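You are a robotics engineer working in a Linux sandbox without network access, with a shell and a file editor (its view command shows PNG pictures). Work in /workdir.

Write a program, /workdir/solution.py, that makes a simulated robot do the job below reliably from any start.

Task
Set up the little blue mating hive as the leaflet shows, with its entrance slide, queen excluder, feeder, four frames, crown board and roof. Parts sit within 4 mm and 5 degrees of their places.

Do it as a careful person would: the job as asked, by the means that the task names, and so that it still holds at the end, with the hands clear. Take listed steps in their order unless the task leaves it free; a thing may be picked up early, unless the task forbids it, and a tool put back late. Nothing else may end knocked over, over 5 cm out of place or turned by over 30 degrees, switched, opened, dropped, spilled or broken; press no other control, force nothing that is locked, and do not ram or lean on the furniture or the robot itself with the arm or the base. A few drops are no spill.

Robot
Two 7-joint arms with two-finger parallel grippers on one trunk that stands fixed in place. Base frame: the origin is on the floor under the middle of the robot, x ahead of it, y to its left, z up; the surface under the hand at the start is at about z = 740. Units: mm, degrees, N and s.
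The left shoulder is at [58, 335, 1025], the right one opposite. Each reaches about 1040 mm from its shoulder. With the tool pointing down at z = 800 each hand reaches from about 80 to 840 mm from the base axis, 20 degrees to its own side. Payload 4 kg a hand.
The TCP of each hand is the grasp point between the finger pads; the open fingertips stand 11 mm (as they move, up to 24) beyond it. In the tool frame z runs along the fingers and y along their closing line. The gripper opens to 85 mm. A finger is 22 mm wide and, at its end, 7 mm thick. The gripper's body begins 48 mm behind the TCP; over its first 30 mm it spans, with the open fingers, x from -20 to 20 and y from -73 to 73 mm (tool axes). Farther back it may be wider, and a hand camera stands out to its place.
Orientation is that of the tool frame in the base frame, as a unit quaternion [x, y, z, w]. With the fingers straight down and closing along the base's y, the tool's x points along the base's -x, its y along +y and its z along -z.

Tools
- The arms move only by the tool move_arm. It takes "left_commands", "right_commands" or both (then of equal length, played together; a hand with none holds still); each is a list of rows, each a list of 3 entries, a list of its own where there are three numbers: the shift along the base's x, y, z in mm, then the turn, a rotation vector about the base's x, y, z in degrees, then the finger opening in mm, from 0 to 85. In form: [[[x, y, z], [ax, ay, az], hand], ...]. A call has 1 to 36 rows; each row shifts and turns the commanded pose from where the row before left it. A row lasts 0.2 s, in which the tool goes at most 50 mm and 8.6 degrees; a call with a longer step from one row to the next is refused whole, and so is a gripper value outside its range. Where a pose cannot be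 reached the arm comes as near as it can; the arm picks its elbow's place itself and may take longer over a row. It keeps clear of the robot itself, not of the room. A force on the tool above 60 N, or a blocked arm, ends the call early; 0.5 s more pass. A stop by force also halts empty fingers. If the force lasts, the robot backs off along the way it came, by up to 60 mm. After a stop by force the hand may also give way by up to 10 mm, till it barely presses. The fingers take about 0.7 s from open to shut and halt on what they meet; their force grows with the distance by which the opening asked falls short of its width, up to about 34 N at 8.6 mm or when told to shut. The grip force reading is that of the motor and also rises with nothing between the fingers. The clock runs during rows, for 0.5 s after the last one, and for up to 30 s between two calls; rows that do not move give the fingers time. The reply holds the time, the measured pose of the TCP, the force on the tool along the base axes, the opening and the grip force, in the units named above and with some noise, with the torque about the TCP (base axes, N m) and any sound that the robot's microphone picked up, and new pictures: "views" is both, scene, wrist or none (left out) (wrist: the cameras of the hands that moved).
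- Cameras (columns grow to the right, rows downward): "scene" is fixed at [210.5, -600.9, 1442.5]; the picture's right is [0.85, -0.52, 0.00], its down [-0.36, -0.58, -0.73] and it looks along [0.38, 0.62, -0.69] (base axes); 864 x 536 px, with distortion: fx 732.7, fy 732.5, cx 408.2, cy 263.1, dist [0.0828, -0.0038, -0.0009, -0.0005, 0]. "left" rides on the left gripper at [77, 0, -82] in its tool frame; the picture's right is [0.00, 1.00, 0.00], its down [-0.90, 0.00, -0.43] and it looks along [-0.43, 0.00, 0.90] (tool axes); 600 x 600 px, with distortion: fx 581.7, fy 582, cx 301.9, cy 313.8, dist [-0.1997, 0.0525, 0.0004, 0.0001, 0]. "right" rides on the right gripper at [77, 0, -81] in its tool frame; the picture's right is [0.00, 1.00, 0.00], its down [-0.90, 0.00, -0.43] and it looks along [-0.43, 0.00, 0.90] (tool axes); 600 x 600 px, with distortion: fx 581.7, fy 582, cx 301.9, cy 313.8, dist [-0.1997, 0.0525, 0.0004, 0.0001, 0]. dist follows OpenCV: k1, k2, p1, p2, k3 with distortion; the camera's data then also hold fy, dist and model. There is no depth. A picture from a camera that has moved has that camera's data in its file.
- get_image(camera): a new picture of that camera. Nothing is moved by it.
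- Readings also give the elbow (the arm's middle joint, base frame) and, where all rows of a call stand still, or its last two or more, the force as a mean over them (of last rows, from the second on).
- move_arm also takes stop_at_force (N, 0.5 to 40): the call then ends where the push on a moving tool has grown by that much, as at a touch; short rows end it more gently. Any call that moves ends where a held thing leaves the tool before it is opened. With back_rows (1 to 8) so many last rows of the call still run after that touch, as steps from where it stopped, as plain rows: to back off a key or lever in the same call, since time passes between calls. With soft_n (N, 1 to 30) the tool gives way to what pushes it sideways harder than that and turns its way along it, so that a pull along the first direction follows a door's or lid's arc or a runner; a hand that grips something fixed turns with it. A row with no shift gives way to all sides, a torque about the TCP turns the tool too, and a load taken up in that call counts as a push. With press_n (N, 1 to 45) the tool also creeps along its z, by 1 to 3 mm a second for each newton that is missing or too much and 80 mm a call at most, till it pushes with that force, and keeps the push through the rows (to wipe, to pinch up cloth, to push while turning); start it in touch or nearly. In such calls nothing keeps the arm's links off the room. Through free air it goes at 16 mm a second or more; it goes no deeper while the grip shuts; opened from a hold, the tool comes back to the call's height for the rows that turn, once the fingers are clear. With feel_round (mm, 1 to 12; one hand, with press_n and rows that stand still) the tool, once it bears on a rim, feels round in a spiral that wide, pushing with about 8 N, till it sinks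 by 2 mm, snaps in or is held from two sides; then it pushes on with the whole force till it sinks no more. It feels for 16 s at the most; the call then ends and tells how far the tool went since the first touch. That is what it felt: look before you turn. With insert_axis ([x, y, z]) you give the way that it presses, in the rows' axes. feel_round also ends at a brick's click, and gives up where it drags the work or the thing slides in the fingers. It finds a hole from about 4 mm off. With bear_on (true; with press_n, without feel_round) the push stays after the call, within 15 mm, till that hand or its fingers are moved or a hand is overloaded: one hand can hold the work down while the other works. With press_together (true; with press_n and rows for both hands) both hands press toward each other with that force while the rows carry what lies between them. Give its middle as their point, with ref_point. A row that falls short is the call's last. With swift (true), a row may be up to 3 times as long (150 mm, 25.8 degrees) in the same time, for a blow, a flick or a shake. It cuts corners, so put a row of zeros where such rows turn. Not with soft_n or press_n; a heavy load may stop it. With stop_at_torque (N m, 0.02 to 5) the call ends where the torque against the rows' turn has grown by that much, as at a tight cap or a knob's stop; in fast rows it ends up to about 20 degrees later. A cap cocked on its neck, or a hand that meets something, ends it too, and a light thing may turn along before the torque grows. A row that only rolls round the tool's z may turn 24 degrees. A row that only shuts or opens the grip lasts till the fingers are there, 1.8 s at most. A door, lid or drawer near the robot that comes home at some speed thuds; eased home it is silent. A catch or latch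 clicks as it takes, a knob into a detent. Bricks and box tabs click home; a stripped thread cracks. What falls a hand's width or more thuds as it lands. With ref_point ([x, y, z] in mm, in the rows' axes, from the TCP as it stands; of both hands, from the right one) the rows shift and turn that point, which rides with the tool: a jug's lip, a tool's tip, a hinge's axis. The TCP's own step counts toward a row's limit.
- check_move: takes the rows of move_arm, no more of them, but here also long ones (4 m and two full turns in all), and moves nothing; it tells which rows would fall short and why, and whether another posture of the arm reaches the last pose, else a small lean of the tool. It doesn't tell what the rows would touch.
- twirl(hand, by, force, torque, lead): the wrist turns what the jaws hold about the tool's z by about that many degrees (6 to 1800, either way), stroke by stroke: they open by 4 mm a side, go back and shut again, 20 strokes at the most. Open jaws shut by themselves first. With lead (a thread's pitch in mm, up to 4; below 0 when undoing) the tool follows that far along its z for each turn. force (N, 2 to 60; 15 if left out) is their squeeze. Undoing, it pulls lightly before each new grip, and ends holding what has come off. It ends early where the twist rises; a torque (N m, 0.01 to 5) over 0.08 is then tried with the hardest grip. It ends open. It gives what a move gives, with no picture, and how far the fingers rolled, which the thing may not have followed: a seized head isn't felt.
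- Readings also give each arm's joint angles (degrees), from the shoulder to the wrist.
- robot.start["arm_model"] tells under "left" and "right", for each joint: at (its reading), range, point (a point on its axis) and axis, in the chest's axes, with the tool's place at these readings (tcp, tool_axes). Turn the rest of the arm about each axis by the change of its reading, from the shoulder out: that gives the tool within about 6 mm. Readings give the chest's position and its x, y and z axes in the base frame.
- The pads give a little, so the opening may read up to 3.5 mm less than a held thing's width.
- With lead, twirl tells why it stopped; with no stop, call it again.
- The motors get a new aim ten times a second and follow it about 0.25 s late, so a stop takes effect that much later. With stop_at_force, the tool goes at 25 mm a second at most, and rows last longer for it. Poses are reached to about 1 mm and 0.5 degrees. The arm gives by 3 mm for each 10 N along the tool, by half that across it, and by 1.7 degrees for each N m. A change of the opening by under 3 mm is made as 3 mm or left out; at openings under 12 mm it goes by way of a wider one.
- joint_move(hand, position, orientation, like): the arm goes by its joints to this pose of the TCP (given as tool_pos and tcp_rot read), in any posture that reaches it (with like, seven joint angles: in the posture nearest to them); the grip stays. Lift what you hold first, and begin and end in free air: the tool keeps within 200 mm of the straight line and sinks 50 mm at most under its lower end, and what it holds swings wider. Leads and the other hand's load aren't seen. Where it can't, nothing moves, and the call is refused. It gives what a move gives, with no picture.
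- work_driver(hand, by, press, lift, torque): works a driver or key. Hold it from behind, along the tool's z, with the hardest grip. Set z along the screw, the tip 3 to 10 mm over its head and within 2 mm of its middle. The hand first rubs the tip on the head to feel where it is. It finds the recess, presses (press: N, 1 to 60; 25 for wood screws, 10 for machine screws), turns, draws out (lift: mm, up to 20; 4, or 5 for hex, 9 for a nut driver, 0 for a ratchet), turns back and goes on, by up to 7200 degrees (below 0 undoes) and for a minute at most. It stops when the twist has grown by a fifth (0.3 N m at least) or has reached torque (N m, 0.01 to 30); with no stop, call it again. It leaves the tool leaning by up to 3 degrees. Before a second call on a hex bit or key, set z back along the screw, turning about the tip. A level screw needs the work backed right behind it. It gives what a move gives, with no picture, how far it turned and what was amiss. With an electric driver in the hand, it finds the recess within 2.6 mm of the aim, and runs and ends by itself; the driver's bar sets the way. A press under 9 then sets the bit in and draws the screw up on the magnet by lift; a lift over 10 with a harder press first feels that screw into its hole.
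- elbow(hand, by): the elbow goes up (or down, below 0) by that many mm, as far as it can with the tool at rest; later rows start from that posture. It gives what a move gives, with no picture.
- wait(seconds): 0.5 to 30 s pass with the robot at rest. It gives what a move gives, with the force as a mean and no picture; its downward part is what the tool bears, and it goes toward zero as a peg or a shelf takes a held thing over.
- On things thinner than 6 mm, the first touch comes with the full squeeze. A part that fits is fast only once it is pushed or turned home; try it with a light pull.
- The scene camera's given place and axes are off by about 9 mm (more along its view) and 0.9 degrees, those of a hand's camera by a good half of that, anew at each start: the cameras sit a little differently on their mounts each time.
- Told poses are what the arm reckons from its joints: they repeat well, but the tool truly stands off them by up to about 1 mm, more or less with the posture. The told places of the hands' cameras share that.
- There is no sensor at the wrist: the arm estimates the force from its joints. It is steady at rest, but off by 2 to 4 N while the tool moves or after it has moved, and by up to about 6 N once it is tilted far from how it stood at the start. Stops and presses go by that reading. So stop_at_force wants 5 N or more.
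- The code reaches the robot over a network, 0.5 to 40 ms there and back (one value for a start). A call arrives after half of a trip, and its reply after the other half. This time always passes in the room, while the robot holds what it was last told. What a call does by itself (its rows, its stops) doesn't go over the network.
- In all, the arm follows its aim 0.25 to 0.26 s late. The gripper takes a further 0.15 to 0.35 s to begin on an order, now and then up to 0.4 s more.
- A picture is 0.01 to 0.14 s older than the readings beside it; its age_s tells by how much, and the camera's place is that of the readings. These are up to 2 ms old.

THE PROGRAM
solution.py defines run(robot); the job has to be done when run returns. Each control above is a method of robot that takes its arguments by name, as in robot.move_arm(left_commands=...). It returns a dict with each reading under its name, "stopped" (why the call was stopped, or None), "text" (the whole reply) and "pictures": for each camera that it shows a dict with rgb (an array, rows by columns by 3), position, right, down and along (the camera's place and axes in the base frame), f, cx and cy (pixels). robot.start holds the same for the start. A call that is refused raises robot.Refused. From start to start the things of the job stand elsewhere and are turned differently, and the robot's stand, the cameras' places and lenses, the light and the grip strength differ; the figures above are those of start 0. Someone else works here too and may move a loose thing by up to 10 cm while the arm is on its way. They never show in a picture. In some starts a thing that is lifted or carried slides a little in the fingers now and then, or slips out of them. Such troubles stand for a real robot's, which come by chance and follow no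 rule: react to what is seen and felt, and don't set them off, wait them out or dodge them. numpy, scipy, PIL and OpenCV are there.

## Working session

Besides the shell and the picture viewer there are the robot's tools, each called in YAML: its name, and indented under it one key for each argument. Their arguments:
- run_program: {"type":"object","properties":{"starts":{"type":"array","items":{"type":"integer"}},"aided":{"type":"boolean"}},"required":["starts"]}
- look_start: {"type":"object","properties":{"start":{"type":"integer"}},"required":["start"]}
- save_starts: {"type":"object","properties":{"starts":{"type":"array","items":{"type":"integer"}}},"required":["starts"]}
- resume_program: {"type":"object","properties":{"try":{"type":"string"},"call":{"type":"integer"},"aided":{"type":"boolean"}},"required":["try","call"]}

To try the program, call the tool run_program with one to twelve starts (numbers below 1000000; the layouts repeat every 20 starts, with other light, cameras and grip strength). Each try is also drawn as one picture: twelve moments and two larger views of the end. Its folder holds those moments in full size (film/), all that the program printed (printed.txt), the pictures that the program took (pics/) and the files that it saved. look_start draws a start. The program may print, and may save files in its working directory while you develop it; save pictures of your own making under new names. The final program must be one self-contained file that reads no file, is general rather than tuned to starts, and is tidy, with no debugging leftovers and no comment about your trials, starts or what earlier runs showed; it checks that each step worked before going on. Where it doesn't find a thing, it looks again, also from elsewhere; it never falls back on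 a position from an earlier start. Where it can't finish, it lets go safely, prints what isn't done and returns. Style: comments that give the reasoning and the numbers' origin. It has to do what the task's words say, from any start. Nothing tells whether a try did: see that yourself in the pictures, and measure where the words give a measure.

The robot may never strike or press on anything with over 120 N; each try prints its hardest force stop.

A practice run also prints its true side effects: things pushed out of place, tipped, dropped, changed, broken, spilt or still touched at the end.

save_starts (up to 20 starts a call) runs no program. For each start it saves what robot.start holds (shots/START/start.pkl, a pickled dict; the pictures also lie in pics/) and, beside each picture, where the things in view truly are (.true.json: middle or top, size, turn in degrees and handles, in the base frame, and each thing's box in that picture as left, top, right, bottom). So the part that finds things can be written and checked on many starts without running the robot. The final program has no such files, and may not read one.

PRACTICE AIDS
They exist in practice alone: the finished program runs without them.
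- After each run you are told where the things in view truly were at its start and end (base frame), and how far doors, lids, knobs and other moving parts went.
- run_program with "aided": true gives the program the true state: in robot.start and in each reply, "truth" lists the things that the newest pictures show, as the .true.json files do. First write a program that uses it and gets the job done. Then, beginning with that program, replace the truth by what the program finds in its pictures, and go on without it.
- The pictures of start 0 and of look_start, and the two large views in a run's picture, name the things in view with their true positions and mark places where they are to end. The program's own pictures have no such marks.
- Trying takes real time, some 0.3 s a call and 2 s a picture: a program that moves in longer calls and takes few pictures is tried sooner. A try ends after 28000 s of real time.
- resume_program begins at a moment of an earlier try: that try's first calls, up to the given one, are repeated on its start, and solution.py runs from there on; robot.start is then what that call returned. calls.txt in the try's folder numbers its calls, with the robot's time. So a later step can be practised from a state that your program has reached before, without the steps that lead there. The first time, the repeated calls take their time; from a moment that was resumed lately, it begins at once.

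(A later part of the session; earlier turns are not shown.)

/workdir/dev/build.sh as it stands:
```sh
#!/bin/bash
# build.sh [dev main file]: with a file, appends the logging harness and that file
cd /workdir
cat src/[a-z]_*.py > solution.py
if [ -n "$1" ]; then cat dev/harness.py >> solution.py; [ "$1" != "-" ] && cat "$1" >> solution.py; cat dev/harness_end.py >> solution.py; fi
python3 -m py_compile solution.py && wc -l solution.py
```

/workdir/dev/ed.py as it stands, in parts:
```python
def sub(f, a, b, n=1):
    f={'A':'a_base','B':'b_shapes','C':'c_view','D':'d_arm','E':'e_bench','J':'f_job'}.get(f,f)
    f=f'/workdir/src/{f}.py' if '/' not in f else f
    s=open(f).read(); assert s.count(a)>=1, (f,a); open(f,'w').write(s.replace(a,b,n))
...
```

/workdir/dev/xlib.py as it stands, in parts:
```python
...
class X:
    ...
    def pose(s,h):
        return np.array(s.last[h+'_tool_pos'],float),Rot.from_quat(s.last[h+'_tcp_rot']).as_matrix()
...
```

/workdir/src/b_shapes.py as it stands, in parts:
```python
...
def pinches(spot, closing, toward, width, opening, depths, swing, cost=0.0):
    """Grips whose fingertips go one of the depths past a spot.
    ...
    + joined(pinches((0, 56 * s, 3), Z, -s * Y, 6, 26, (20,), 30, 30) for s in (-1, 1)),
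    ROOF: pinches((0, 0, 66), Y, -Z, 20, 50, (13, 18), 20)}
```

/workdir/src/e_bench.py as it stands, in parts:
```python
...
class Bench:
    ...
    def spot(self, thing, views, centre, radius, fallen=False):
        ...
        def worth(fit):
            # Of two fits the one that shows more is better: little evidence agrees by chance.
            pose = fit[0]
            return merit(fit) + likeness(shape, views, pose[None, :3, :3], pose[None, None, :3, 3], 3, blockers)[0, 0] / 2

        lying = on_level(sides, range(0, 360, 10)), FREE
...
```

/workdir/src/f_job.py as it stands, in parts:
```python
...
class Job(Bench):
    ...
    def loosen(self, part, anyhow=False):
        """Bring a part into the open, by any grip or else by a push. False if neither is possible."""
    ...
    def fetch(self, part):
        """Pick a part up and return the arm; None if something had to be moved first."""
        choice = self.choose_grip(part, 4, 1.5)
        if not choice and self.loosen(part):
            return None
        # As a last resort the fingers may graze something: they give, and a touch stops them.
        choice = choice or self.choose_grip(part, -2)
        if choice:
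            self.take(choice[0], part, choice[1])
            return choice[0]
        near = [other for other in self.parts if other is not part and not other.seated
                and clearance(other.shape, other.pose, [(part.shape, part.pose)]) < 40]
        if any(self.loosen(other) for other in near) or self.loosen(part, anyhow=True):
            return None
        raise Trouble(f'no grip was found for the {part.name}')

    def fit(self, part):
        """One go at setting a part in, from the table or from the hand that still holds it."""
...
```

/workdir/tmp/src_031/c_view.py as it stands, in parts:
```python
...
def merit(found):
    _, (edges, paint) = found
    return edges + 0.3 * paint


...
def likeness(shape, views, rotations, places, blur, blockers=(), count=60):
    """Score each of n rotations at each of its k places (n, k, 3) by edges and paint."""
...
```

```bash
cd /workdir; cat src/c_view.py; cat dev/harness.py dev/harness_end.py
```

```text
# ---------------------------------------------------------------- pictures

# Hue ranges (degrees) and least saturation of the paints, after white balance.
PAINTS = {'red': (-20, 10, 0.45), 'wood': (10, 58, 0.17), 'yellow': (38, 66, 0.42),
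          'green': (85, 165, 0.2), 'blue': (192, 240, 0.42)}
WAYS = 8    # edge directions are told apart in this many steps


def sample(image, pixels):
    grid = pixels.astype(np.float32)
    return cv2.remap(image, grid[..., 0], grid[..., 1], cv2.INTER_LINEAR)


class View:
    """A picture from a hand's camera, with the poses of both hands at that moment."""

    def __init__(self, picture, arm):
        self.arm = arm
        self.hands = [(arm.shape.fingers, arm.pose), (arm.other.shape.boxes, arm.other.pose)]
        axes = np.column_stack([picture['right'], picture['down'], picture['along']])
        self.told = make_pose(Rotation.from_matrix(axes).as_matrix(), picture['position'])
        self.correction = np.eye(4)     # set where the view is tied to the hive
        self.focal = np.array([picture['f'], picture.get('fy', picture['f'])])
        self.centre = np.array([picture['cx'], picture['cy']])
        self.dist = np.array(picture.get('dist', np.zeros(5)), float)
        self.size = np.array(picture['rgb'].shape[1::-1])
        self.rgb = cv2.GaussianBlur(picture['rgb'].astype(np.float32) / 255, (0, 0), 0.8)
        lab = cv2.cvtColor(self.rgb, cv2.COLOR_RGB2Lab)
        self.gx, self.gy = cv2.Sobel(lab, -1, 1, 0) / 8, cv2.Sobel(lab, -1, 0, 1) / 8
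        self.paints, self.saturation = self.find_paints()
        self.maps = {}

    @property
    def camera(self):
        return self.correction @ self.told @ self.arm.mount_error

    def find_paints(self):
        """A mask for each paint, and the saturation. The grey table gives the white balance."""
        small, white = self.rgb[::4, ::4], np.ones(3, np.float32)
        for limit in (0.4, 0.2, 0.12):
            hsv = cv2.cvtColor(small * (white.mean() / white), cv2.COLOR_RGB2HSV)
            grey = (hsv[..., 1] < limit) & (hsv[..., 2] > 0.2) & (small.max(-1) < 0.95)
            white = np.median(small[grey], axis=0) if grey.any() else white
        if grey.mean() > 0.25 or not self.arm.whites:
            self.arm.whites.append(white / white.mean())
        white = np.median(self.arm.whites, axis=0)
        hue, saturation, value = cv2.split(
            cv2.cvtColor(self.rgb / white, cv2.COLOR_RGB2HSV))
        masks = {name: ((hue - low) % 360 <= high - low) & (saturation > least) & (value > 0.1)
                 for name, (low, high, least) in PAINTS.items()}
        masks['grey'] = (saturation < 0.4) & (value > 0.1)
        masks['any'] = value >= 0
        return masks, saturation

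    def pixels(self, points):
        """Where points given in the camera's frame appear."""
        k1, k2, p1, p2, k3 = self.dist.tolist()
        depth = np.maximum(points[..., 2], 1)
        x, y = points[..., 0] / depth, points[..., 1] / depth
        r = np.minimum(x * x + y * y, 1.0)
        radial = 1 + r * (k1 + r * (k2 + r * k3))
        return np.stack([x * radial + 2 * p1 * x * y + p2 * (r + 2 * x * x),
                         y * radial + 2 * p2 * x * y + p1 * (r + 2 * y * y)],
                        -1) * self.focal + self.centre

    def project(self, points):
        return self.pixels(apply(inv(self.camera), points))

    def on_level(self, pixels, height):
        """The points at this height that the pixels show."""
        plain = (np.asarray(pixels, float).reshape(-1, 1, 2) - self.centre) / self.focal
        flat_ = cv2.undistortPoints(plain, np.eye(3), self.dist)[:, 0]
        camera = self.camera
        rays = np.c_[flat_, np.ones(len(flat_))] @ camera[:3, :3].T
        return camera[:3, 3] + rays * ((height - camera[2, 3]) / np.minimum(rays[:, 2:], -1e-3))

    def shows(self, pixels, border=6):
        return ((pixels > border) & (pixels < self.size - border)).all(-1)

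    def blocked(self, points, blockers):
        """Which points are hidden by the hands or by the (shape, pose) blockers."""
        out = np.zeros(points.shape[:-1], bool)
        eye = self.camera[:3, 3]
        for boxes, pose in self.hands + [(shape.boxes, pose) for shape, pose in blockers]:
            back = inv(pose)
            start, ends = apply(back, eye), apply(back, points)
            bounds = np.c_[boxes[:, :, 0].min(0), boxes[:, :, 1].max(0)]
            behind = hidden(start, ends, [bounds], skin=-0.7) & ~out
            if behind.any():
                out[behind] = hidden(start, ends[behind], boxes, skin=-0.7)
        return out

    def covered(self, things, paint):
        """A mask of where the (shape, pose) things have this paint."""
        mask = np.zeros(self.size[::-1], np.uint8)
        for shape, pose in things:
            for box in shape.boxes[shape.box_colours == paint]:
                corners = self.project(apply(pose, wire([box], np.inf))).astype(np.int32)
                cv2.fillConvexPoly(mask, cv2.convexHull(corners), 1)
        return cv2.dilate(mask, np.ones((7, 7))) > 0

    def evidence(self, blur):
        """Maps from -1 to 1: nearness of an edge for each direction, then each paint."""
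        if blur not in self.maps:
            xx, yy, xy = (cv2.GaussianBlur((a * b).sum(-1), (0, 0), 1.0) for a, b in
                          ((self.gx, self.gx), (self.gy, self.gy), (self.gx, self.gy)))
            angle = 0.5 * np.arctan2(2 * xy, xx - yy)
            strength = 100 * np.sqrt(np.hypot(xx - yy, 2 * xy))
            lines = cv2.Canny((strength * np.cos(angle)).astype(np.int16),
                              (strength * np.sin(angle)).astype(np.int16), 70, 150, L2gradient=True)
            maps = []
            for way in range(WAYS):
                alike = (lines > 0) & (np.abs(np.sin(angle - way * np.pi / WAYS)) < 0.33)
                distance = cv2.distanceTransform((~alike).astype(np.uint8), cv2.DIST_L2, 3)
                maps.append(np.exp(-0.5 * np.minimum(distance / blur, 6) ** 2))
            maps += [cv2.GaussianBlur(mask.astype(np.float32), (0, 0), blur / 2)
                     for mask in self.paints.values()]
            maps = 2 * np.array(maps + [maps[0] * 0 + 0.5], np.float16) - 1
            maps[:, [0, -1], :] = maps[:, :, [0, -1]] = 0   # outside the picture nothing is known
            self.maps[blur] = maps
        return self.maps[blur]

    def find_edges(self, pixels, normals, reach):
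        """Offset along each normal to the likeliest colour edge, and that edge's strength."""
        steps = np.arange(-reach - 1, reach + 1.1, 0.5)
        line = pixels[:, None] + steps[:, None] * normals[:, None]
        across = (normals[:, ::-1] * (1, -1))[:, None]
        slope = sum(sample(self.gx, line + k * across) * normals[:, 0, None, None]
                    + sample(self.gy, line + k * across) * normals[:, 1, None, None]
                    for k in (-2, 0, 2)) / 3
        slope = cv2.GaussianBlur(norm(slope, axis=2), (5, 1), 1.0)
        left, mid, right = slope[:, :-2], slope[:, 1:-1], slope[:, 2:]
        worth = (((mid >= left) & (mid > right)) * np.sqrt(np.minimum(mid, 8))
                 * np.exp(-1.5 * (steps[1:-1] / reach) ** 2))
        best = np.arange(len(pixels)), worth.argmax(1)
        left, mid, right = left[best], mid[best], right[best]
        offset = steps[1:-1][best[1]] + 0.25 * (left - right) / np.minimum(left - 2 * mid + right, -1e-6)
        return offset, mid * (worth[best] > 0)


# ---------------------------------------------------------------- fitting a shape to pictures

# How far (mm, degrees) a pose may stray from its first guess, along and about its own axes.
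STANDING = (20, 20, 1.0, 0.3, 0.3, 10)
FREE = (10, 10, 10, 10, 10, 10)
ARM_ERROR = 0.8     # the data sheet says that a tool stands up to about 1 mm off its told place


def match_edges(view, shape, pose, blockers, reach):
    """The shape's visible edge points, each with the nearest edge in the picture."""
    points = apply(pose, shape.edge_points)
    pixels = view.project(points)
    ways = view.project(points + shape.edge_ways @ pose[:3, :3].T) - pixels
    length = norm(ways, axis=1)
    seen = (view.shows(pixels) & (length > 0.25) & ~view.blocked(points, blockers)
            & shape.showing(apply(inv(pose), view.camera[:3, 3])))
    if not seen.any():
        return np.zeros((0, 3)), np.zeros((0, 2)), np.zeros((0, 2)), np.zeros(0), np.zeros(0)
    normals = (ways[seen] / length[seen, None])[:, ::-1] * (1, -1)
    # Pixels count as if seen from 250 mm: close by, an error of 1 mm would put an edge out of reach.
    zoom = np.clip(250 / np.median(norm(points[seen] - view.camera[:3, 3], axis=1)), 1, 2.5)
    offset, strength = view.find_edges(pixels[seen], normals, round(reach * zoom))
    weight = np.minimum(strength / 3, 1) * (strength > 0.6)
    return (shape.edge_points[seen], pixels[seen] + offset[:, None] * normals, normals,
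            weight / zoom, offset / zoom)


def solve(misfit, x, stray, scale):
    """One robust Gauss-Newton step that also keeps x within about stray of zero."""
    now = misfit(x)
    slope = np.column_stack([(misfit(x + 0.01 * e) - now) / 0.01 for e in np.eye(len(x))])
    # Neighbouring edge points share their errors, so about ten count as one.
    prior = 3.0 / np.square(stray)
    step = np.zeros(len(x))
    for _ in range(5):
        weighted = slope.T / (1 + ((now + slope @ step) / scale) ** 2)
        step = -np.linalg.solve(weighted @ slope + np.diag(prior), weighted @ now + prior * x)
    return x + step


def edge_misfit(view, camera, pose, match):
    points, found, normals, weight, _ = match
    return weight * ((view.pixels(apply(inv(camera) @ pose, points)) - found) * normals).sum(1)


def refine(shape, views, pose, stray=STANDING, blockers=(), reaches=(6, 4, 3, 2)):
    """The pose near the given one at which the shape's edges fit the pictures best, and its support.

    Where there are several views, each may see the shape shifted by the arm's own error.
    """
    middle, x = shift(shape.middle), np.zeros(6 + 3 * len(views))
    stray = np.r_[stray, np.full(3 * len(views), ARM_ERROR if len(views) > 1 else 0.001)]

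    def posed(p):
        mean = pose @ middle @ nudge(p[:6]) @ inv(middle)
        return [mean] + [shift(slip) @ mean for slip in p[6:].reshape(-1, 3)]

    for reach in reaches:
        matches = [match_edges(view, shape, seen, blockers, reach) for view, seen in zip(views, posed(x)[1:])]
        x = solve(lambda p: np.concatenate([
            edge_misfit(view, view.camera, seen, match)
            for view, seen, match in zip(views, posed(p)[1:], matches)]), x, stray, reach / 4)
        x[6:] = np.clip(x[6:], -2.5 * ARM_ERROR, 2.5 * ARM_ERROR)
    return posed(x)[0], support(shape, views, posed(x)[1:], blockers)


def support(shape, views, poses, blockers=()):
    """How well each view bears its pose out: shares of edge points and of paint that agree."""
    edges, paint, painted = [], [], shape.skin[shape.colours == shape.paint]
    for view, pose in zip(views, poses):
        *_, weight, offset = match_edges(view, shape, pose, blockers, 4)
        edges += list((weight > 0) & (np.abs(offset) < 1.7))
        points = apply(pose, painted)
        pixels = view.project(points)
        seen = (view.shows(pixels) & ~view.blocked(points, blockers)
                & ~hidden(apply(inv(pose), view.camera[:3, 3]), painted, shape.boxes, 0.1))
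        u, v = np.rint(pixels[seen]).astype(int).T
        paint += list(view.paints[shape.paint][v, u])
    # With the added counts a shape nearly out of sight fails, and hidden paint counts neither way.
    return sum(edges) / (len(edges) + 8), (sum(paint) + 1) / (len(paint) + 2)


def merit(found):
    _, (edges, paint) = found
    return edges + 0.3 * paint


# ---------------------------------------------------------------- searching for a shape

def likeness(shape, views, rotations, places, blur, blockers=(), count=60):
    """Score each of n rotations at each of its k places (n, k, 3) by edges and paint."""
    pick = np.random.default_rng(0).permutation
    edge, skin = pick(len(shape.edge_points))[:2 * count], pick(len(shape.skin))[:2 * count]
    local = np.r_[shape.edge_points[edge], shape.skin[skin]]
    is_edge = np.arange(len(local)) < len(edge)
    turned = local @ rotations.transpose(0, 2, 1)
    ways = shape.edge_ways[edge] @ rotations.transpose(0, 2, 1)
    middle = places.mean(1)
    total = np.zeros(places.shape[:2])
    for view in views:
        maps, back = view.evidence(blur), inv(view.camera)
        names = list(view.paints) + ['']
        # What is hidden and how edges run hardly changes over the places of one rotation.
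        eye = np.einsum('nij,ni->nj', rotations, view.camera[:3, 3] - middle)
        points = turned + middle[:, None]
        seen = np.c_[shape.showing(eye[:, None], edge), ~hidden(eye[:, None], shape.skin[skin], shape.boxes, 0.1)]
        seen &= ~view.blocked(points, blockers)
        run = view.project(points[:, is_edge] + ways) - view.project(points[:, is_edge])
        channel = np.zeros(seen.shape, int)
        channel[:, is_edge] = np.rint(np.arctan2(run[..., 0], -run[..., 1]) * WAYS / np.pi) % WAYS
        channel[:, ~is_edge] = [WAYS + names.index(colour) for colour in shape.colours[skin]]
        weight = seen * np.where(is_edge, 1 / len(edge), 1 / len(skin))
        offsets = (turned @ back[:3, :3].T).astype(np.float32)
        origins = apply(back, places).astype(np.float32)
        batch = max(1, 200000 // (places.shape[1] * len(local)))
        for i in range(0, len(rotations), batch):
            part = slice(i, i + batch)
            pixels = view.pixels(origins[part, :, None] + offsets[part, None])
            u, v = np.moveaxis(np.clip(pixels + 0.5, 0, view.size - 1).astype(int), -1, 0)
            total[part] += (maps[channel[part, None], v, u] * weight[part, None]).sum(-1)
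    return total / len(views)


def distinct(shape, poses, count):
    """The first poses that differ from each other."""
    kept = []
    for pose in poses:
        if len(kept) < count and all(
                norm(apply(pose, shape.middle) - apply(other, shape.middle)) > 12
                or gap(pose, other)[1] > 20 for other in kept):
            kept.append(pose)
    return kept


def climb(shape, views, poses, spread, blockers=()):
    """Improve rough poses by random steps that shrink, along and about their own axes."""
    random = np.random.default_rng(0)
    poses, tries = np.array(poses), 40
    for size, blur in ((1, 6), (1, 6), (0.7, 6), (0.6, 3), (0.4, 3), (0.3, 3), (0.2, 3)):
        steps = random.normal(size=(len(poses), tries, 6)) * spread * size
        steps[:, 0] = 0
        middles = ((shape.middle + steps[..., :3]) @ poses[:, :3, :3].transpose(0, 2, 1)
                   + poses[:, None, :3, 3])
        rotations = Rotation.from_rotvec(steps[..., 3:].reshape(-1, 3), degrees=True).as_matrix()
        rotations = np.repeat(poses[:, :3, :3], tries, axis=0) @ rotations
        places = middles.reshape(-1, 3) - rotations @ shape.middle
        score = likeness(shape, views, rotations, places[:, None], blur, blockers).reshape(-1, tries)
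        best = np.arange(len(poses)) * tries + score.argmax(1)
        poses[:, :3, :3], poses[:, :3, 3] = rotations[best], places[best]
    return list(poses[np.argsort(-score.max(1))])


def trials_on_level(shape, views, rests, yaws, centre, radius, paint):
    """Trials for a shape that lies in one of the rests: its mark near all pixels of a paint.

    A trial is a set of rotations, a point of the shape, and the spots at which to try that point.
    """
    for rest in rests:
        height = apply(rest, shape.mark)[2]
        cells = [np.zeros((0, 2))]
        for view in views:
            mask = cv2.dilate(view.paints[paint].astype(np.uint8), np.ones((shape.halo,) * 2))
            pixels = np.argwhere(mask[::3, ::3])[:, ::-1] * 3
            if len(pixels):
                cells.append(np.rint(view.on_level(pixels, height)[:, :2] / 5) * 5)
        cells = np.unique(np.concatenate(cells), axis=0)
        cells = cells[norm(cells - centre[:2], axis=1) < radius + norm(shape.mark - shape.middle)]
        turns = np.array([(turn(Z, yaw) @ rest)[:3, :3] for yaw in yaws])
        yield turns, shape.mark, np.c_[cells, np.full(len(cells), height)]


def trials_in_space(shape, views, centre, radius, blockers, table_edge):
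    """Trials for a shape that lies in any way and at any height.

    The middle of its paint is tried where the lines of sight to that paint meet. Spots come first
    that are near the centre, and whose paint is not that of a known thing or of the floor.
    """
    span, heights = np.arange(-radius, radius, 10), np.arange(TABLE + 2, TABLE + 190, 10)
    spots = np.stack(np.meshgrid(centre[0] + span, centre[1] + span, heights), -1).reshape(-1, 3)
    spots = np.r_[spots, spots + 5]     # this lattice leaves the smallest gaps
    seen_by, worth = np.zeros(len(spots)), -norm((spots - centre)[:, :2], axis=1) / 400
    for view in views:
        paint = view.paints[shape.paint].astype(np.float32)
        # Shade on the table can pass for pale wood, so strong colour counts for more.
        telling = paint * np.minimum(view.saturation / 0.6, 1) ** 2
        telling[view.covered(blockers, shape.paint)] *= 0.35
        pixels = view.project(spots)
        u, v = np.clip(pixels, 0, view.size - 1).astype(int).T
        seen = view.shows(pixels) & ~view.blocked(spots, blockers)
        keep = ~seen | (cv2.dilate(paint, np.ones((9, 9)))[v, u] > 0)
        on_table = view.on_level(np.c_[u, v], TABLE)[:, 0] > table_edge
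        worth += seen * np.where(on_table, 1, 0.3) * cv2.blur(telling, (35, 35))[v, u]
        spots, seen_by, worth = spots[keep], (seen_by + seen)[keep], worth[keep]
    best = np.argsort(-worth)
    # All parts but the slide look the same when turned half round.
    turns = np.array([(turn(Z, yaw) @ shape.resting(down, 0))[:3, :3] for down in all_round(80)
                      if down[0] > -0.1 or shape is SLIDE for yaw in range(0, 360, 18)])
    yield turns, shape.skin[shape.colours == shape.paint].mean(0), spots[best[seen_by[best] > 1][:1200]]


def search(shape, views, trials, stray, blockers=(), possible=lambda pose: True):
    """The possible poses that the best of the trials lead to, each with its support."""
    rough = []
    for turns, point, spots in trials:
        tiles = np.floor((spots - spots.min(0, initial=1e9)) / 60)
        for tile in np.unique(tiles, axis=0):
            places = spots[(tiles == tile).all(1)] - (turns @ point)[:, None]
            score = likeness(shape, views, turns, places, 6, blockers, count=30)
            for i in np.argsort(-score.max(1))[:6 + len(turns) // 100]:
                rough.append((score[i].max(), make_pose(turns[i], places[i, score[i].argmax()])))
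    rough = distinct(shape, filter(possible, (pose for _, pose in sorted(rough, key=lambda r: -r[0]))), 24)
    if rough:
        spread = (3, 3, 0, 0, 0, 3) if stray is STANDING else (3, 3, 3, 6, 6, 6)
        rough = filter(possible, climb(shape, views, rough, spread, blockers))
    return [refine(shape, views, pose, stray, blockers) for pose in distinct(shape, rough, 8)]


def track(shape, views, pose, spread, blockers=()):
    """Find a shape again that is within spread (along and about its own axes) of a pose.

    Returns the pose and its support. Parallel edges are easily mixed up, so the search is
    repeated unless nearly all edges agree.
    """
    random, spread = np.random.default_rng(0), np.array(spread, float)
    found = [refine(shape, views, pose, spread, blockers)]
    for blur, enough in ((6, 0.91), (12, 0.85), (6, 0.8)):
        if max(found, key=merit)[1][0] > enough:
            break
        turns = np.array([(pose @ nudge(np.r_[0, 0, 0, spread[3:] * random.uniform(-1, 1, 3)]))[:3, :3]
                          for _ in range(24)])
        middles = apply(pose, shape.middle + spread[:3] * random.uniform(-1, 1, (24, 150, 3)))
        places = middles - (turns @ shape.middle)[:, None]
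        score = likeness(shape, views, turns, places, blur, blockers)
        rough = [make_pose(turns[i], places[i, score[i].argmax()]) for i in np.argsort(-score.max(1))[:6]]
        found += [refine(shape, views, guess, spread, blockers)
                  for guess in climb(shape, views, rough, np.minimum(spread / 3, 3), blockers)[:3]]
    return max(found, key=merit)


def right_way_up(views, pose):
    """The excluder's pose or its flip. Its outline is the same either way up, but 11 mm from its
    foot there are slots, and 11 mm from its top there are none. If neither shows, it is upright."""
    rows = [[(0, y, z) for y in range(-34, 35)] for z in (11, 86)]
    upright = 6 * pose[2, 2]
    for view in views:
        if abs(unit(apply(inv(pose), view.camera[:3, 3]) - EXCLUDER.middle)[0]) > 0.5:
            yellow = sample(view.paints['yellow'].astype(np.float32), view.project(apply(pose, rows))) > 0.5
            upright += np.diff(yellow).sum(1) @ (1, -1)
    return pose if upright >= 0 else pose @ shift(0, 0, 97) @ turn(X, 180)


def calibrate(arm, views, hive):
    """Fit the camera's true place on the hand together with the hive's pose.

    The views are rolled against each other, so the two cannot be traded for one another.
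    """
    alone = [track(HIVE, [view], hive, (18, 18, 10, 1, 1, 3))[0] for view in views]
    matches = [match_edges(view, HIVE, pose, (), 2) for view, pose in zip(views, alone)]
    hive = flat(*hive[:2, 3], TABLE, yaw_of(hive))
    # Unknown are the camera's error (sized as in the data sheet), the hive's, and the arm's per view.
    stray = np.r_[4, 4, 6, 0.4, 0.4, 0.4, 20, 20, 0.3, 0.03, 0.03, 10, ([ARM_ERROR] * 3 + [0.1] * 3) * len(views)]
    x = np.zeros(len(stray))
    for scale in (8, 2, 1, 0.5):
        x = solve(lambda p: np.concatenate([
            edge_misfit(view, view.told @ nudge(p[:6]), hive @ nudge(p[6:12]) @ nudge(slip), match)
            for view, match, slip in zip(views, matches, p[12:].reshape(-1, 6))]), x, stray, scale)
    arm.mount_error = nudge(x[:6])
    return hive @ nudge(x[6:12])


# ================================================================ development harness
import pickle, time, os, sys, traceback
np.set_printoptions(precision=1, suppress=True, linewidth=200)
_views, _state = [], dict(calls=0, t=0.0, job=None, c0=time.process_time())
def _pr(p): return 'None' if p is None else f'({p[0,3]:.1f} {p[1,3]:.1f} {p[2,3]:.1f} y{yaw_of(p):.1f} l{lean_of(p):.1f})'
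_print = print
def _log(*a): _print(f"[{_state['calls']} {_state['t']:.0f}s]", *a, file=open('log.txt', 'a'), flush=True)
def print(*a): _log('PRINT', *a); _print(*[str(x)[:110] for x in a])
_view_init = View.__init__
_get = Arm.view
def _view(self):
    reply = self.robot.get_image(camera=self.side); _state['truth'] = reply.get('truth')
    return View(reply['pictures'][self.side], self)
Arm.view = _view
def _logged_init(self, picture, arm):
    _view_init(self, picture, arm)
    _state['calls'] += 1
    self.number = len(_views); _views.append(1)
    pic = dict(picture); pic['rgb'] = cv2.imencode('.png', picture['rgb'])[1]
    job = _state['job']
    pickle.dump(dict(pic=pic, side=arm.side, pose=arm.pose, opening=arm.opening, mount=arm.mount_error,
                     other=(arm.other.pose, arm.other.opening), things=[t.pose for t in job.things], seated=[t.seated for t in job.things], lost=[t.lost for t in job.things],
                     truth=_state.get('truth'), whites=list(arm.whites), where=[f.name for f in traceback.extract_stack()[-6:-1]]), open('v%03d.pkl' % self.number, 'wb'))
View.__init__ = _logged_init
_note = Arm.note
def _noted(self, reply):
    _note(self, reply)
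    if reply is not self.robot.start:
        _state['calls'] += 1; _state['t'] = reply['time']
        open('moves.txt', 'a').write(f"{_state['calls']} t{reply['time']:.1f} {self.side} {self.pose[:3,3]} J{np.round(self.joints).astype(int).tolist()} dJ{np.abs(self.posture(self.pose)[0]-self.joints).max():.0f} F{self.force} open {self.opening} jaw {self.jaw} {[f.name for f in traceback.extract_stack()[-5:-2]]} {reply['stopped'] or ''} {reply.get('sound','')}\n")
        if reply['stopped']: _log('STOP', self.side, reply['stopped'][:150], self.force, [f.name for f in traceback.extract_stack()[-5:-2]])
        for line in reply['text'].split('\n'):
            if 'sound' in line.lower() or 'heard' in line.lower(): _log('TEXT', line[:200])
Arm.note = _noted
_bench_init = Bench.__init__
def _binit(self, robot): _state['job'] = self; _bench_init(self, robot)
Bench.__init__ = _binit
def _wrap(cls, name, show):
    f = getattr(cls, name)
    def g(self, *a, **k):
        c = time.process_time(); r = f(self, *a, **k)
        _log(name, show(self, r, *a, **k), f'{time.process_time()-c:.1f}cpu'); return r
    setattr(cls, name, g)
_accept = Bench.accept
def _acc(self, thing, pose, shares, *a, **k):
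    before = thing.pose; r = _accept(self, thing, pose, shares, *a, **k)
    d = '' if before is None else f'moved {(inv(before)@pose)[:3,3]} {rotation_vector(inv(before)@pose)}'
    if r or traceback.extract_stack()[-2].name != '<genexpr>' or shares[0] > 0.6: _log('   ', 'OK ' if r else 'no ', thing.name, _pr(pose), f'{shares[0]:.2f}/{shares[1]:.2f}', d, f'v{len(_views)-1}', 'inhand' if traceback.extract_stack()[-2].name == 'see_in_hand' else traceback.extract_stack()[-3].name)
    return r
Bench.accept = _acc
def _g(thing, grip): return f'grip{[i for i,g in enumerate(GRIPS[thing.shape]) if g is grip]} w{grip.width} at {grip.tool[:3,3]} z{grip.tool[:3,2].round(2).tolist()}'
_wrap(Job, 'choose_grip', lambda s, r, p, *m: r and f'{p.name} {r[0].side} {_g(p, r[1])} lean {tool_lean(p.pose@r[1].tool):.0f}')
_wrap(Job, 'choose_push', lambda s, r, p, a: r and f'{r[0].side} {r[1][:3,3]} -> {r[2][:3,3]}')
_wrap(Job, 'carrying', lambda s, r, g: f'{r[0].side} {_g(s.hive, r[1])} to {_pr(g)} at {r[2][0][2,3]} n{len(r[2])}')
_wrap(Job, 'meeting', lambda s, r, a, p, t, g: r and f'{_pr(r[0])} {_g(p, r[1])}')
_wrap(Job, 'shut_on', lambda s, r, a, t, g: f'{t.name} opening {a.opening} F{a.force}')
_wrap(Job, 'check_seat', lambda s, r, p, *a: f'{p.name} SEATED={p.seated} {[(np.round((inv(x)@p.pose)[:3,3],1), rotation_vector(inv(x)@p.pose)) for x in p.seats(s.hive.pose) if gap(x,p.pose)[1]<90]}')
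_wrap(Bench, 'calibrated', lambda s, r, a: f'{a.side} {a.mount_error[:3,3]} {rotation_vector(a.mount_error)}')
_lg = Job.let_go
def _letgo(self, arm, opening):
    p = arm.load
    if p is not None and p.seat is not None: _log('let_go', p.name, 'over seat', f'{p.pose[2,3]-TABLE-p.seat[2,3]:.1f}', 'F', arm.force)
    _lg(self, arm, opening)
Job.let_go = _letgo
_mv = Arm.move
DROPS, _rng = {}, np.random.default_rng(0)
_shut = Job.shut_on
def _shut_on(self, arm, thing, grip):
    arm.drop_in = None
    _shut(self, arm, thing, grip)
    chance, most, low, high = DROPS.get(thing.name, (0, 0, 0, 0))
    if _rng.random() < chance and _state.setdefault('n' + thing.name, 0) < most and _state.get('drops', 0) < DROPS.get('all', 99):
        arm.drop_in = _rng.uniform(low, high)
Job.shut_on = _shut_on
def _move(self, *poses, **k):
    if self.load and getattr(self, 'drop_in', None) is not None:
        for i, (a, b) in enumerate(zip((self.pose, *poses), poses)):
            d = gap(a, b)[0]
            if d > self.drop_in:
                r = _mv(self, *poses[:i], between(a, b, self.drop_in / d), **k); self.drop_in = None
                if r: return r
                _state['n' + self.load.name] += 1; _state['drops'] = _state.get('drops', 0) + 1
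                _log('FORCED DROP', self.load.name, _pr(self.load.pose), 'hive', _pr(_state['job'].hive.pose))
                step = (unit(b[:3, 3] - a[:3, 3]) * (4 if k.get('step', 40) > 15 else 0)).tolist()
                self.note(self.robot.move_arm(**{self.side + '_commands': [[step, [0, 0, 0], float(min(85, self.load.grip.width + 8))]] * 5 + [[[0, 0, 0], [0, 0, 0], 0.0]] * 2}))
                return 'the held thing left the tool (forced)'
            self.drop_in -= d
    r = _mv(self, *poses, **k)
    open('moves.txt', 'a').write(f"      err {self.pose[:3,3]-poses[-1][:3,3]} {gap(self.pose, poses[-1])[1]:.1f}deg\n") if gap(self.pose, poses[-1])[0] > 0.7 else 0
    if r == FELL_SHORT: _log('SHORT', self.side, self.pose[:3,3]-poses[-1][:3,3], self.joints, self.posture(poses[-1]), [f.name for f in traceback.extract_stack()[-5:-1]])
    return r
Arm.move = _move
_wrap(Arm, 'swing_to', lambda s, r, p: f'{s.side} {r}')
_recover = Job.recover
def _rec(self, thing, *a, **k):
    _state['troubles'] = _state.get('troubles', 0) + 1
    if _state['troubles'] > MAX_TROUBLES: raise SystemExit('dev stop')
    return _recover(self, thing, *a, **k)
Job.recover = _rec
_find = Bench.find
def _fnd(self, thing, *a, **k):
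    _log('find', thing.name); _state['find_views'] = len(_views)
    try: return _find(self, thing, *a, **k)
    finally: _state['find_views'] = None
Bench.find = _fnd
_look = Bench.look
def _lk(self, *a):
    if _state.get('find_views') is not None and len(_views) - _state['find_views'] >= MAX_FIND_VIEWS: raise SystemExit('dev stop in find')
    return _look(self, *a)
Bench.look = _lk
MAX_TROUBLES, MAX_FIND_VIEWS = 12, 21
_run = run
def run(robot):
    global _rng
    _rng = np.random.default_rng(int(abs(sum(p['rgb'][::7, ::7].astype(int).sum() for p in robot.start['pictures'].values()))))
    try: _run(robot)
    except SystemExit as e: print('DEV', e)
```

```bash
cd /workdir/dev; cat ed.py; PYTHONPATH=. python3 - <<'EOF'
from ed import *
sub(J,"""        if any(self.loosen(other) for other in near) or self.loosen(part, anyhow=True):""",
"""        near.sort(key=lambda other: len(other.awkward))
        if any(self.loosen(other) for other in near) or self.loosen(part, anyhow=True):""")
sub(B,"ROOF: pinches((0, 0, 66), Y, -Z, 20, 50, (13, 18), 20)}","ROOF: pinches((0, 0, 66), Y, -Z, 20, 50, (13, 18), 40)}")
sub(E,"""            pose = fit[0]
            return merit(fit) + likeness(shape, views, pose[None, :3, :3], pose[None, None, :3, 3], 3, blockers)[0, 0] / 2
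""","""            rotation, place = fit[0][None, :3, :3], fit[0][None, None, :3, 3]
            return merit(fit) + likeness(shape, views, rotation, place, 3, blockers)[0, 0] / 2
""")
EOF
cd ..; awk 'length>118 {print FILENAME": "FNR": "length}' src/*.py; dev/build.sh -; cd dev; timeout 500 python3 t78.py 8 13 14; timeout 300 python3 t31.py 0 10 12 19
```

```text
def sub(f, a, b, n=1):
    f={'A':'a_base','B':'b_shapes','C':'c_view','D':'d_arm','E':'e_bench','J':'f_job'}.get(f,f)
    f=f'/workdir/src/{f}.py' if '/' not in f else f
    s=open(f).read(); assert s.count(a)>=1, (f,a); open(f,'w').write(s.replace(a,b,n))
def cut(f, a, b, new):
    """replace from the start of a up to (not including) b"""
    f={'A':'a_base','B':'b_shapes','C':'c_view','D':'d_arm','E':'e_bench','J':'f_job'}.get(f,f)
    f=f'/workdir/src/{f}.py' if '/' not in f else f
    s=open(f).read(); i=s.index(a); k=s.index(b,i+1) if b else len(s); open(f,'w').write(s[:i]+new+s[k:])
A,B,C,D,E,J='ABCDEJ'
2172 solution.py
direct 8 13 L10 down[-0. -0. -1.] hive[-342.  110.   41.] board[-635.  152.] l20/40 0s
0 hive [585.3  76.5] board [ 556. -217.]: push [-4. 14.] push [ 0. 74.] aside w40 to [-100.    10.    11.8] left w40 lean 10 meet [ -84.6 -269.   126.4] | r0[y0 up0.0] r0 r10[y2 up9.2] r10[y2 up9.2] r10[y2 up9.2] r0[y0 up7.5] l0 l0 39s
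10 hive [674.2 -20.5] board [ 654. -318.]: right w40 lean 8 meet [-108.3  -84.8  117.8] | r0[y0 up0.0] r0 r20[y4 up10.5] r10[y2 up9.2] r10[y2 up9.2] r10[y2 up9.2] l10 l20 3s
12 hive [607.  99.] board [ 537. -200.]: right w40 lean 0 meet [-143.5   21.6  113.6] | r0[y0 up0.0] r0 l10[y2 up9.2] l20[y4 up10.5] r10[y2 up9.2] r10[y2 up9.2] l0 l0 5s
19 hive [583.3 108.5] board [ 607. -219.]: right w40 lean 0 meet [ -39.4 -345.2  109.6] | r0[y0 up0.0] r0 r20[y4 up10.5] r10[y2 up9.2] r10[y2 up9.2] r10[y2 up9.2] l0 l0 3s
```

run_program:
  starts: [100,110,112,99,95,96,97,98,42,44,49,51]

```text
start 100: the program ran to its end; ended at 750 s after 420 calls; force stops 0; side effects: none; picture: runs/033_start100/film.png
truly, at the start (base frame, mm): mating hive middle [614.0, 82.0, 801.0], turned 98.0 degrees; entrance slide middle [524.0, -292.0, 752.0], turned -16.0 degrees; queen excluder middle [625.0, -321.0, 796.0], turned -88.0 degrees; fondant feeder middle [468.0, -94.0, 796.0], turned -174.0 degrees; foundation frame middle [616.0, -110.0, 792.0], turned -88.0 degrees; foundation frame middle [618.0, -160.0, 792.0], turned -88.0 degrees; foundation frame middle [620.0, -209.0, 792.0], turned -88.0 degrees; foundation frame middle [622.0, -259.0, 792.0], turned -88.0 degrees; crown board middle [449.0, 395.0, 759.0], turned -93.0 degrees; hive roof middle [606.0, 386.0, 781.0], turned -93.0 degrees; mating hive fittings board middle [556.0, -217.0, 758.0], turned -88.0 degrees; mating hive parts board middle [534.0, 390.0, 744.0], turned -93.0 degrees
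truly, at the end (base frame, mm): mating hive middle [575.0, 76.0, 801.0], turned -90.0 degrees; entrance slide middle [517.0, 121.0, 787.0], turned -90.0 degrees; hive roof middle [587.0, 75.0, 871.0], turned -89.0 degrees; mating hive parts board middle [534.0, 390.0, 744.0], turned -93.0 degrees; mating hive fittings board middle [555.0, -217.0, 758.0], turned -88.0 degrees
The hive is set up.

start 110: the program ran to its end; ended at 678 s after 401 calls; force stops 0; side effects: none; picture: runs/033_start110/film.png
truly, at the start (base frame, mm): mating hive middle [592.0, -39.0, 801.0], turned -96.0 degrees; entrance slide middle [624.0, -463.0, 749.0], turned -166.0 degrees; queen excluder middle [723.0, -421.0, 796.0], turned -88.0 degrees; fondant feeder middle [565.0, -256.0, 796.0], turned -51.0 degrees; foundation frame middle [715.0, -210.0, 792.0], turned -88.0 degrees; foundation frame middle [717.0, -260.0, 792.0], turned -88.0 degrees; foundation frame middle [719.0, -310.0, 792.0], turned -88.0 degrees; foundation frame middle [721.0, -360.0, 792.0], turned -88.0 degrees; crown board middle [562.0, 248.0, 759.0], turned -84.0 degrees; hive roof middle [718.0, 264.0, 781.0], turned -84.0 degrees; mating hive fittings board middle [654.0, -318.0, 758.0], turned -88.0 degrees; mating hive parts board middle [647.0, 257.0, 744.0], turned -84.0 degrees
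truly, at the end (base frame, mm): mating hive middle [665.0, -19.0, 801.0], turned -90.0 degrees; entrance slide middle [607.0, 25.0, 787.0], turned -90.0 degrees; hive roof middle [676.0, -20.0, 871.0], turned -90.0 degrees; mating hive fittings board middle [654.0, -318.0, 758.0], turned -88.0 degrees; mating hive parts board middle [647.0, 257.0, 744.0], turned -84.0 degrees
Trying again: the left arm was stopped: stopped in row 3 (left hand): the held thing left the tool; the comman
The hive is set up.

start 112: the program ran to its end; ended at 694 s after 388 calls; force stops 0; side effects: none; picture: runs/033_start112/film.png
truly, at the start (base frame, mm): mating hive middle [654.0, 94.0, 801.0], turned 74.0 degrees; entrance slide middle [430.0, -302.0, 752.0], turned 47.0 degrees; queen excluder middle [595.0, -310.0, 796.0], turned -94.0 degrees; fondant feeder middle [484.0, -73.0, 796.0], turned 122.0 degrees; foundation frame middle [609.0, -99.0, 792.0], turned -94.0 degrees; foundation frame middle [605.0, -149.0, 792.0], turned -94.0 degrees; foundation frame middle [602.0, -199.0, 792.0], turned -94.0 degrees; foundation frame middle [599.0, -249.0, 792.0], turned -94.0 degrees; crown board middle [455.0, 380.0, 759.0], turned -91.0 degrees; hive roof middle [612.0, 376.0, 781.0], turned -91.0 degrees; mating hive fittings board middle [537.0, -200.0, 758.0], turned -94.0 degrees; mating hive parts board middle [540.0, 378.0, 744.0], turned -91.0 degrees
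truly, at the end (base frame, mm): mating hive middle [595.0, 102.0, 801.0], turned -90.0 degrees; entrance slide middle [538.0, 146.0, 787.0], turned -90.0 degrees; hive roof middle [606.0, 100.0, 871.0], turned -90.0 degrees; mating hive parts board middle [540.0, 378.0, 744.0], turned -91.0 degrees; mating hive fittings board middle [537.0, -200.0, 758.0], turned -94.0 degrees
The hive is set up.

start 99: the program ran to its end; ended at 606 s after 373 calls; force stops 0; side effects: none; picture: runs/033_start99/film.png
truly, at the start (base frame, mm): mating hive middle [603.0, 105.0, 801.0], turned 151.0 degrees; entrance slide middle [513.0, -219.0, 752.0], turned 23.0 degrees; queen excluder middle [675.0, -323.0, 796.0], turned -89.0 degrees; fondant feeder middle [521.0, -95.0, 796.0], turned 40.0 degrees; foundation frame middle [670.0, -112.0, 792.0], turned -89.0 degrees; foundation frame middle [671.0, -162.0, 792.0], turned -89.0 degrees; foundation frame middle [672.0, -212.0, 792.0], turned -89.0 degrees; foundation frame middle [673.0, -262.0, 792.0], turned -89.0 degrees; crown board middle [515.0, 382.0, 759.0], turned -90.0 degrees; hive roof middle [659.0, 396.0, 781.0], turned -89.0 degrees; mating hive fittings board middle [607.0, -219.0, 758.0], turned -89.0 degrees; mating hive parts board middle [587.0, 396.0, 744.0], turned -89.0 degrees
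truly, at the end (base frame, mm): mating hive middle [573.0, 108.0, 801.0], turned -90.0 degrees; hive roof middle [585.0, 106.0, 871.0], turned -90.0 degrees; mating hive parts board middle [587.0, 396.0, 744.0], turned -89.0 degrees; mating hive fittings board middle [607.0, -219.0, 758.0], turned -89.0 degrees
The hive is set up.

start 95: the program ran to its end; ended at 632 s after 381 calls; force stops 0; side effects: none; picture: runs/033_start95/film.png
truly, at the start (base frame, mm): mating hive middle [531.0, 90.0, 801.0], turned -103.0 degrees; entrance slide middle [354.0, -214.0, 752.0], turned -123.0 degrees; queen excluder middle [515.0, -328.0, 796.0], turned -89.0 degrees; fondant feeder middle [349.0, -109.0, 796.0], turned -157.0 degrees; foundation frame middle [511.0, -117.0, 792.0], turned -89.0 degrees; foundation frame middle [512.0, -167.0, 792.0], turned -89.0 degrees; foundation frame middle [513.0, -217.0, 792.0], turned -89.0 degrees; foundation frame middle [514.0, -267.0, 792.0], turned -89.0 degrees; crown board middle [367.0, 392.0, 759.0], turned -90.0 degrees; hive roof middle [524.0, 391.0, 781.0], turned -90.0 degrees; mating hive fittings board middle [448.0, -223.0, 758.0], turned -89.0 degrees; mating hive leaflet middle [781.0, -27.0, 873.0], turned -102.0 degrees; mating hive parts board middle [452.0, 391.0, 744.0], turned -90.0 degrees
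truly, at the end (base frame, mm): mating hive middle [474.0, 44.0, 801.0], turned -90.0 degrees; entrance slide middle [416.0, 89.0, 787.0], turned -90.0 degrees; hive roof middle [483.0, 42.0, 871.0], turned -90.0 degrees; mating hive parts board middle [452.0, 392.0, 744.0], turned -90.0 degrees; mating hive fittings board middle [448.0, -224.0, 758.0], turned -89.0 degrees
The hive is set up.

start 96: the program ran to its end; ended at 603 s after 373 calls; force stops 0; side effects: none; picture: runs/033_start96/film.png
truly, at the start (base frame, mm): mating hive middle [424.0, 38.0, 801.0], turned 53.0 degrees; entrance slide middle [415.0, -384.0, 750.0], turned 169.0 degrees; queen excluder middle [510.0, -371.0, 796.0], turned -90.0 degrees; fondant feeder middle [386.0, -211.0, 796.0], turned -19.0 degrees; foundation frame middle [510.0, -160.0, 792.0], turned -90.0 degrees; foundation frame middle [510.0, -210.0, 792.0], turned -90.0 degrees; foundation frame middle [510.0, -260.0, 792.0], turned -90.0 degrees; foundation frame middle [510.0, -310.0, 792.0], turned -90.0 degrees; crown board middle [346.0, 311.0, 759.0], turned 73.0 degrees; hive roof middle [517.0, 325.0, 781.0], turned -90.0 degrees; mating hive fittings board middle [445.0, -265.0, 758.0], turned -90.0 degrees; mating hive leaflet middle [761.0, 83.0, 873.0], turned -91.0 degrees; mating hive parts board middle [445.0, 325.0, 744.0], turned -90.0 degrees
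truly, at the end (base frame, mm): mating hive middle [472.0, 19.0, 801.0], turned -90.0 degrees; entrance slide middle [414.0, 64.0, 787.0], turned -90.0 degrees; hive roof middle [483.0, 18.0, 871.0], turned -90.0 degrees; mating hive parts board middle [445.0, 325.0, 744.0], turned -90.0 degrees; mating hive fittings board middle [445.0, -265.0, 758.0], turned -90.0 degrees
The hive is set up.

start 97: the program ran to its end; ended at 555 s after 359 calls; force stops 0; side effects: none; picture: runs/033_start97/film.png
truly, at the start (base frame, mm): mating hive middle [439.0, 86.0, 801.0], turned -95.0 degrees; entrance slide middle [350.0, -275.0, 769.0], turned -45.0 degrees; queen excluder middle [480.0, -324.0, 796.0], turned -89.0 degrees; fondant feeder middle [352.0, -101.0, 796.0], turned -63.0 degrees; foundation frame middle [477.0, -113.0, 792.0], turned -89.0 degrees; foundation frame middle [478.0, -163.0, 792.0], turned -89.0 degrees; foundation frame middle [478.0, -213.0, 792.0], turned -89.0 degrees; foundation frame middle [479.0, -263.0, 792.0], turned -89.0 degrees; crown board middle [364.0, 387.0, 759.0], turned -89.0 degrees; hive roof middle [521.0, 391.0, 781.0], turned -89.0 degrees; mating hive fittings board middle [413.0, -219.0, 758.0], turned -89.0 degrees; mating hive parts board middle [449.0, 389.0, 744.0], turned -89.0 degrees; mating hive leaflet middle [783.0, -14.0, 873.0], turned -85.0 degrees
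truly, at the end (base frame, mm): mating hive middle [439.0, 88.0, 801.0], turned -96.0 degrees; entrance slide middle [387.0, 138.0, 787.0], turned -96.0 degrees; hive roof middle [451.0, 86.0, 871.0], turned -96.0 degrees; mating hive parts board middle [449.0, 389.0, 744.0], turned -89.0 degrees; mating hive fittings board middle [413.0, -219.0, 758.0], turned -89.0 degrees
The hive is set up.

start 98: the program ran to its end; ended at 638 s after 407 calls; force stops 0; side effects: none; picture: runs/033_start98/film.png
truly, at the start (base frame, mm): mating hive middle [461.0, -39.0, 801.0], turned -15.0 degrees; entrance slide middle [451.0, -443.0, 749.0], turned 149.0 degrees; queen excluder middle [551.0, -413.0, 796.0], turned -95.0 degrees; fondant feeder middle [473.0, -208.0, 796.0], turned 170.0 degrees; foundation frame middle [569.0, -203.0, 792.0], turned -95.0 degrees; foundation frame middle [564.0, -252.0, 792.0], turned -95.0 degrees; foundation frame middle [560.0, -302.0, 792.0], turned -95.0 degrees; foundation frame middle [556.0, -352.0, 792.0], turned -95.0 degrees; crown board middle [418.0, 281.0, 759.0], turned -95.0 degrees; hive roof middle [575.0, 268.0, 781.0], turned -95.0 degrees; mating hive fittings board middle [495.0, -302.0, 758.0], turned -95.0 degrees; mating hive parts board middle [503.0, 274.0, 744.0], turned -95.0 degrees; mating hive leaflet middle [820.0, 76.0, 873.0], turned -98.0 degrees
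truly, at the end (base frame, mm): mating hive middle [523.0, -1.0, 801.0], turned -89.0 degrees; entrance slide middle [465.0, 44.0, 787.0], turned -89.0 degrees; hive roof middle [534.0, -2.0, 871.0], turned -89.0 degrees; mating hive fittings board middle [495.0, -302.0, 758.0], turned -95.0 degrees; mating hive parts board middle [503.0, 274.0, 744.0], turned -95.0 degrees
The feeder stopped 5 mm short; lining it up again.
The feeder stopped 7 mm short; lining it up again.
The hive is set up.

start 42: the program ran to its end; ended at 260 s after 72 calls; force stops 0; side effects: none; picture: runs/033_start42/film.png
truly, at the start (base frame, mm): mating hive middle [596.0, -29.0, 801.0], turned -95.0 degrees; entrance slide middle [402.0, -334.0, 761.0], turned -56.0 degrees; queen excluder middle [551.0, -422.0, 796.0], turned -91.0 degrees; fondant feeder middle [418.0, -254.0, 796.0], turned -91.0 degrees; foundation frame middle [554.0, -211.0, 792.0], turned -91.0 degrees; foundation frame middle [553.0, -261.0, 792.0], turned -91.0 degrees; foundation frame middle [553.0, -311.0, 792.0], turned -91.0 degrees; foundation frame middle [552.0, -361.0, 792.0], turned -91.0 degrees; crown board middle [396.0, 243.0, 759.0], turned -88.0 degrees; hive roof middle [553.0, 247.0, 781.0], turned -88.0 degrees; mating hive fittings board middle [488.0, -315.0, 758.0], turned -91.0 degrees; mating hive parts board middle [481.0, 246.0, 744.0], turned -88.0 degrees
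truly, at the end (base frame, mm): mating hive middle [547.0, -54.0, 801.0], turned -94.0 degrees; entrance slide middle [402.0, -334.0, 761.0], turned -56.0 degrees; queen excluder middle [551.0, -422.0, 796.0], turned -91.0 degrees; fondant feeder middle [418.0, -254.0, 796.0], turned -91.0 degrees; foundation frame middle [554.0, -211.0, 792.0], turned -91.0 degrees; foundation frame middle [553.0, -261.0, 792.0], turned -91.0 degrees; foundation frame middle [553.0, -311.0, 792.0], turned -91.0 degrees; foundation frame middle [552.0, -361.0, 792.0], turned -91.0 degrees; crown board middle [396.0, 243.0, 759.0], turned -88.0 degrees; hive roof middle [553.0, 247.0, 781.0], turned -88.0 degrees; mating hive parts board middle [481.0, 246.0, 744.0], turned -88.0 degrees; mating hive fittings board middle [488.0, -315.0, 758.0], turned -91.0 degrees
DEV dev stop in find

start 44: the program ran to its end; ended at 771 s after 460 calls; force stops 0; side effects: none; picture: runs/033_start44/film.png
truly, at the start (base frame, mm): mating hive middle [617.0, -17.0, 801.0], turned 172.0 degrees; entrance slide middle [494.0, -433.0, 752.0], turned -92.0 degrees; queen excluder middle [611.0, -403.0, 796.0], turned -88.0 degrees; fondant feeder middle [492.0, -227.0, 796.0], turned 177.0 degrees; foundation frame middle [603.0, -192.0, 792.0], turned -88.0 degrees; foundation frame middle [605.0, -242.0, 792.0], turned -88.0 degrees; foundation frame middle [607.0, -291.0, 792.0], turned -88.0 degrees; foundation frame middle [609.0, -341.0, 792.0], turned -88.0 degrees; crown board middle [460.0, 275.0, 759.0], turned -90.0 degrees; hive roof middle [617.0, 275.0, 781.0], turned -90.0 degrees; mating hive fittings board middle [542.0, -299.0, 758.0], turned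 -88.0 degrees; mating hive parts board middle [545.0, 275.0, 744.0], turned -90.0 degrees
truly, at the end (base frame, mm): mating hive middle [571.0, -2.0, 801.0], turned -90.0 degrees; hive roof middle [582.0, -4.0, 871.0], turned -90.0 degrees; mating hive fittings board middle [542.0, -298.0, 758.0], turned -88.0 degrees; mating hive parts board middle [545.0, 275.0, 744.0], turned -90.0 degrees
Trying again: the right arm was stopped: stopped in row 10 (right hand): the held thing left the tool; the com
The hive is set up.

start 49: the program ran to its end; ended at 657 s after 420 calls; force stops 0; side effects: none; picture: runs/033_start49/film.png
truly, at the start (base frame, mm): mating hive middle [552.0, -106.0, 801.0], turned -159.0 degrees; entrance slide middle [513.0, -395.0, 752.0], turned 67.0 degrees; queen excluder middle [614.0, -477.0, 796.0], turned -89.0 degrees; fondant feeder middle [498.0, -312.0, 796.0], turned 47.0 degrees; foundation frame middle [611.0, -266.0, 792.0], turned -89.0 degrees; foundation frame middle [611.0, -316.0, 792.0], turned -89.0 degrees; foundation frame middle [612.0, -366.0, 792.0], turned -89.0 degrees; foundation frame middle [613.0, -416.0, 792.0], turned -89.0 degrees; crown board middle [453.0, 241.0, 759.0], turned -96.0 degrees; hive roof middle [609.0, 226.0, 781.0], turned -96.0 degrees; mating hive fittings board middle [547.0, -372.0, 758.0], turned -89.0 degrees; mating hive parts board middle [537.0, 233.0, 744.0], turned -96.0 degrees
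truly, at the end (base frame, mm): mating hive middle [577.0, -48.0, 801.0], turned -90.0 degrees; entrance slide middle [519.0, -2.0, 787.0], turned -90.0 degrees; hive roof middle [589.0, -49.0, 871.0], turned -90.0 degrees; mating hive fittings board middle [547.0, -371.0, 758.0], turned -89.0 degrees; mating hive parts board middle [537.0, 233.0, 744.0], turned -96.0 degrees
The crown board stopped 10 mm short; lining it up again.
The hive is set up.

start 51: the program ran to its end; ended at 1037 s after 560 calls; force stops 0; side effects: none; picture: runs/033_start51/film.png
truly, at the start (base frame, mm): mating hive middle [458.0, 22.0, 801.0], turned -136.0 degrees; entrance slide middle [482.0, -255.0, 752.0], turned -38.0 degrees; queen excluder middle [560.0, -371.0, 796.0], turned -90.0 degrees; fondant feeder middle [422.0, -191.0, 796.0], turned 93.0 degrees; foundation frame middle [560.0, -160.0, 792.0], turned -90.0 degrees; foundation frame middle [560.0, -210.0, 792.0], turned -90.0 degrees; foundation frame middle [560.0, -260.0, 792.0], turned -90.0 degrees; foundation frame middle [560.0, -310.0, 792.0], turned -90.0 degrees; crown board middle [404.0, 320.0, 759.0], turned -87.0 degrees; hive roof middle [560.0, 329.0, 781.0], turned -87.0 degrees; mating hive parts board middle [488.0, 325.0, 744.0], turned -87.0 degrees; mating hive fittings board middle [495.0, -265.0, 758.0], turned -90.0 degrees; mating hive leaflet middle [827.0, -67.0, 873.0], turned -73.0 degrees
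truly, at the end (base frame, mm): mating hive middle [524.0, 21.0, 801.0], turned -91.0 degrees; hive roof middle [536.0, 20.0, 871.0], turned -90.0 degrees; mating hive parts board middle [488.0, 325.0, 744.0], turned -87.0 degrees; mating hive fittings board middle [495.0, -265.0, 758.0], turned -90.0 degrees
Trying again: the right arm was stopped: stopped in row 20 (right hand): the held thing left the tool; the com
Trying again: the queen excluder has slipped out
Trying again: the frame has slipped out
The hive is set up.
```

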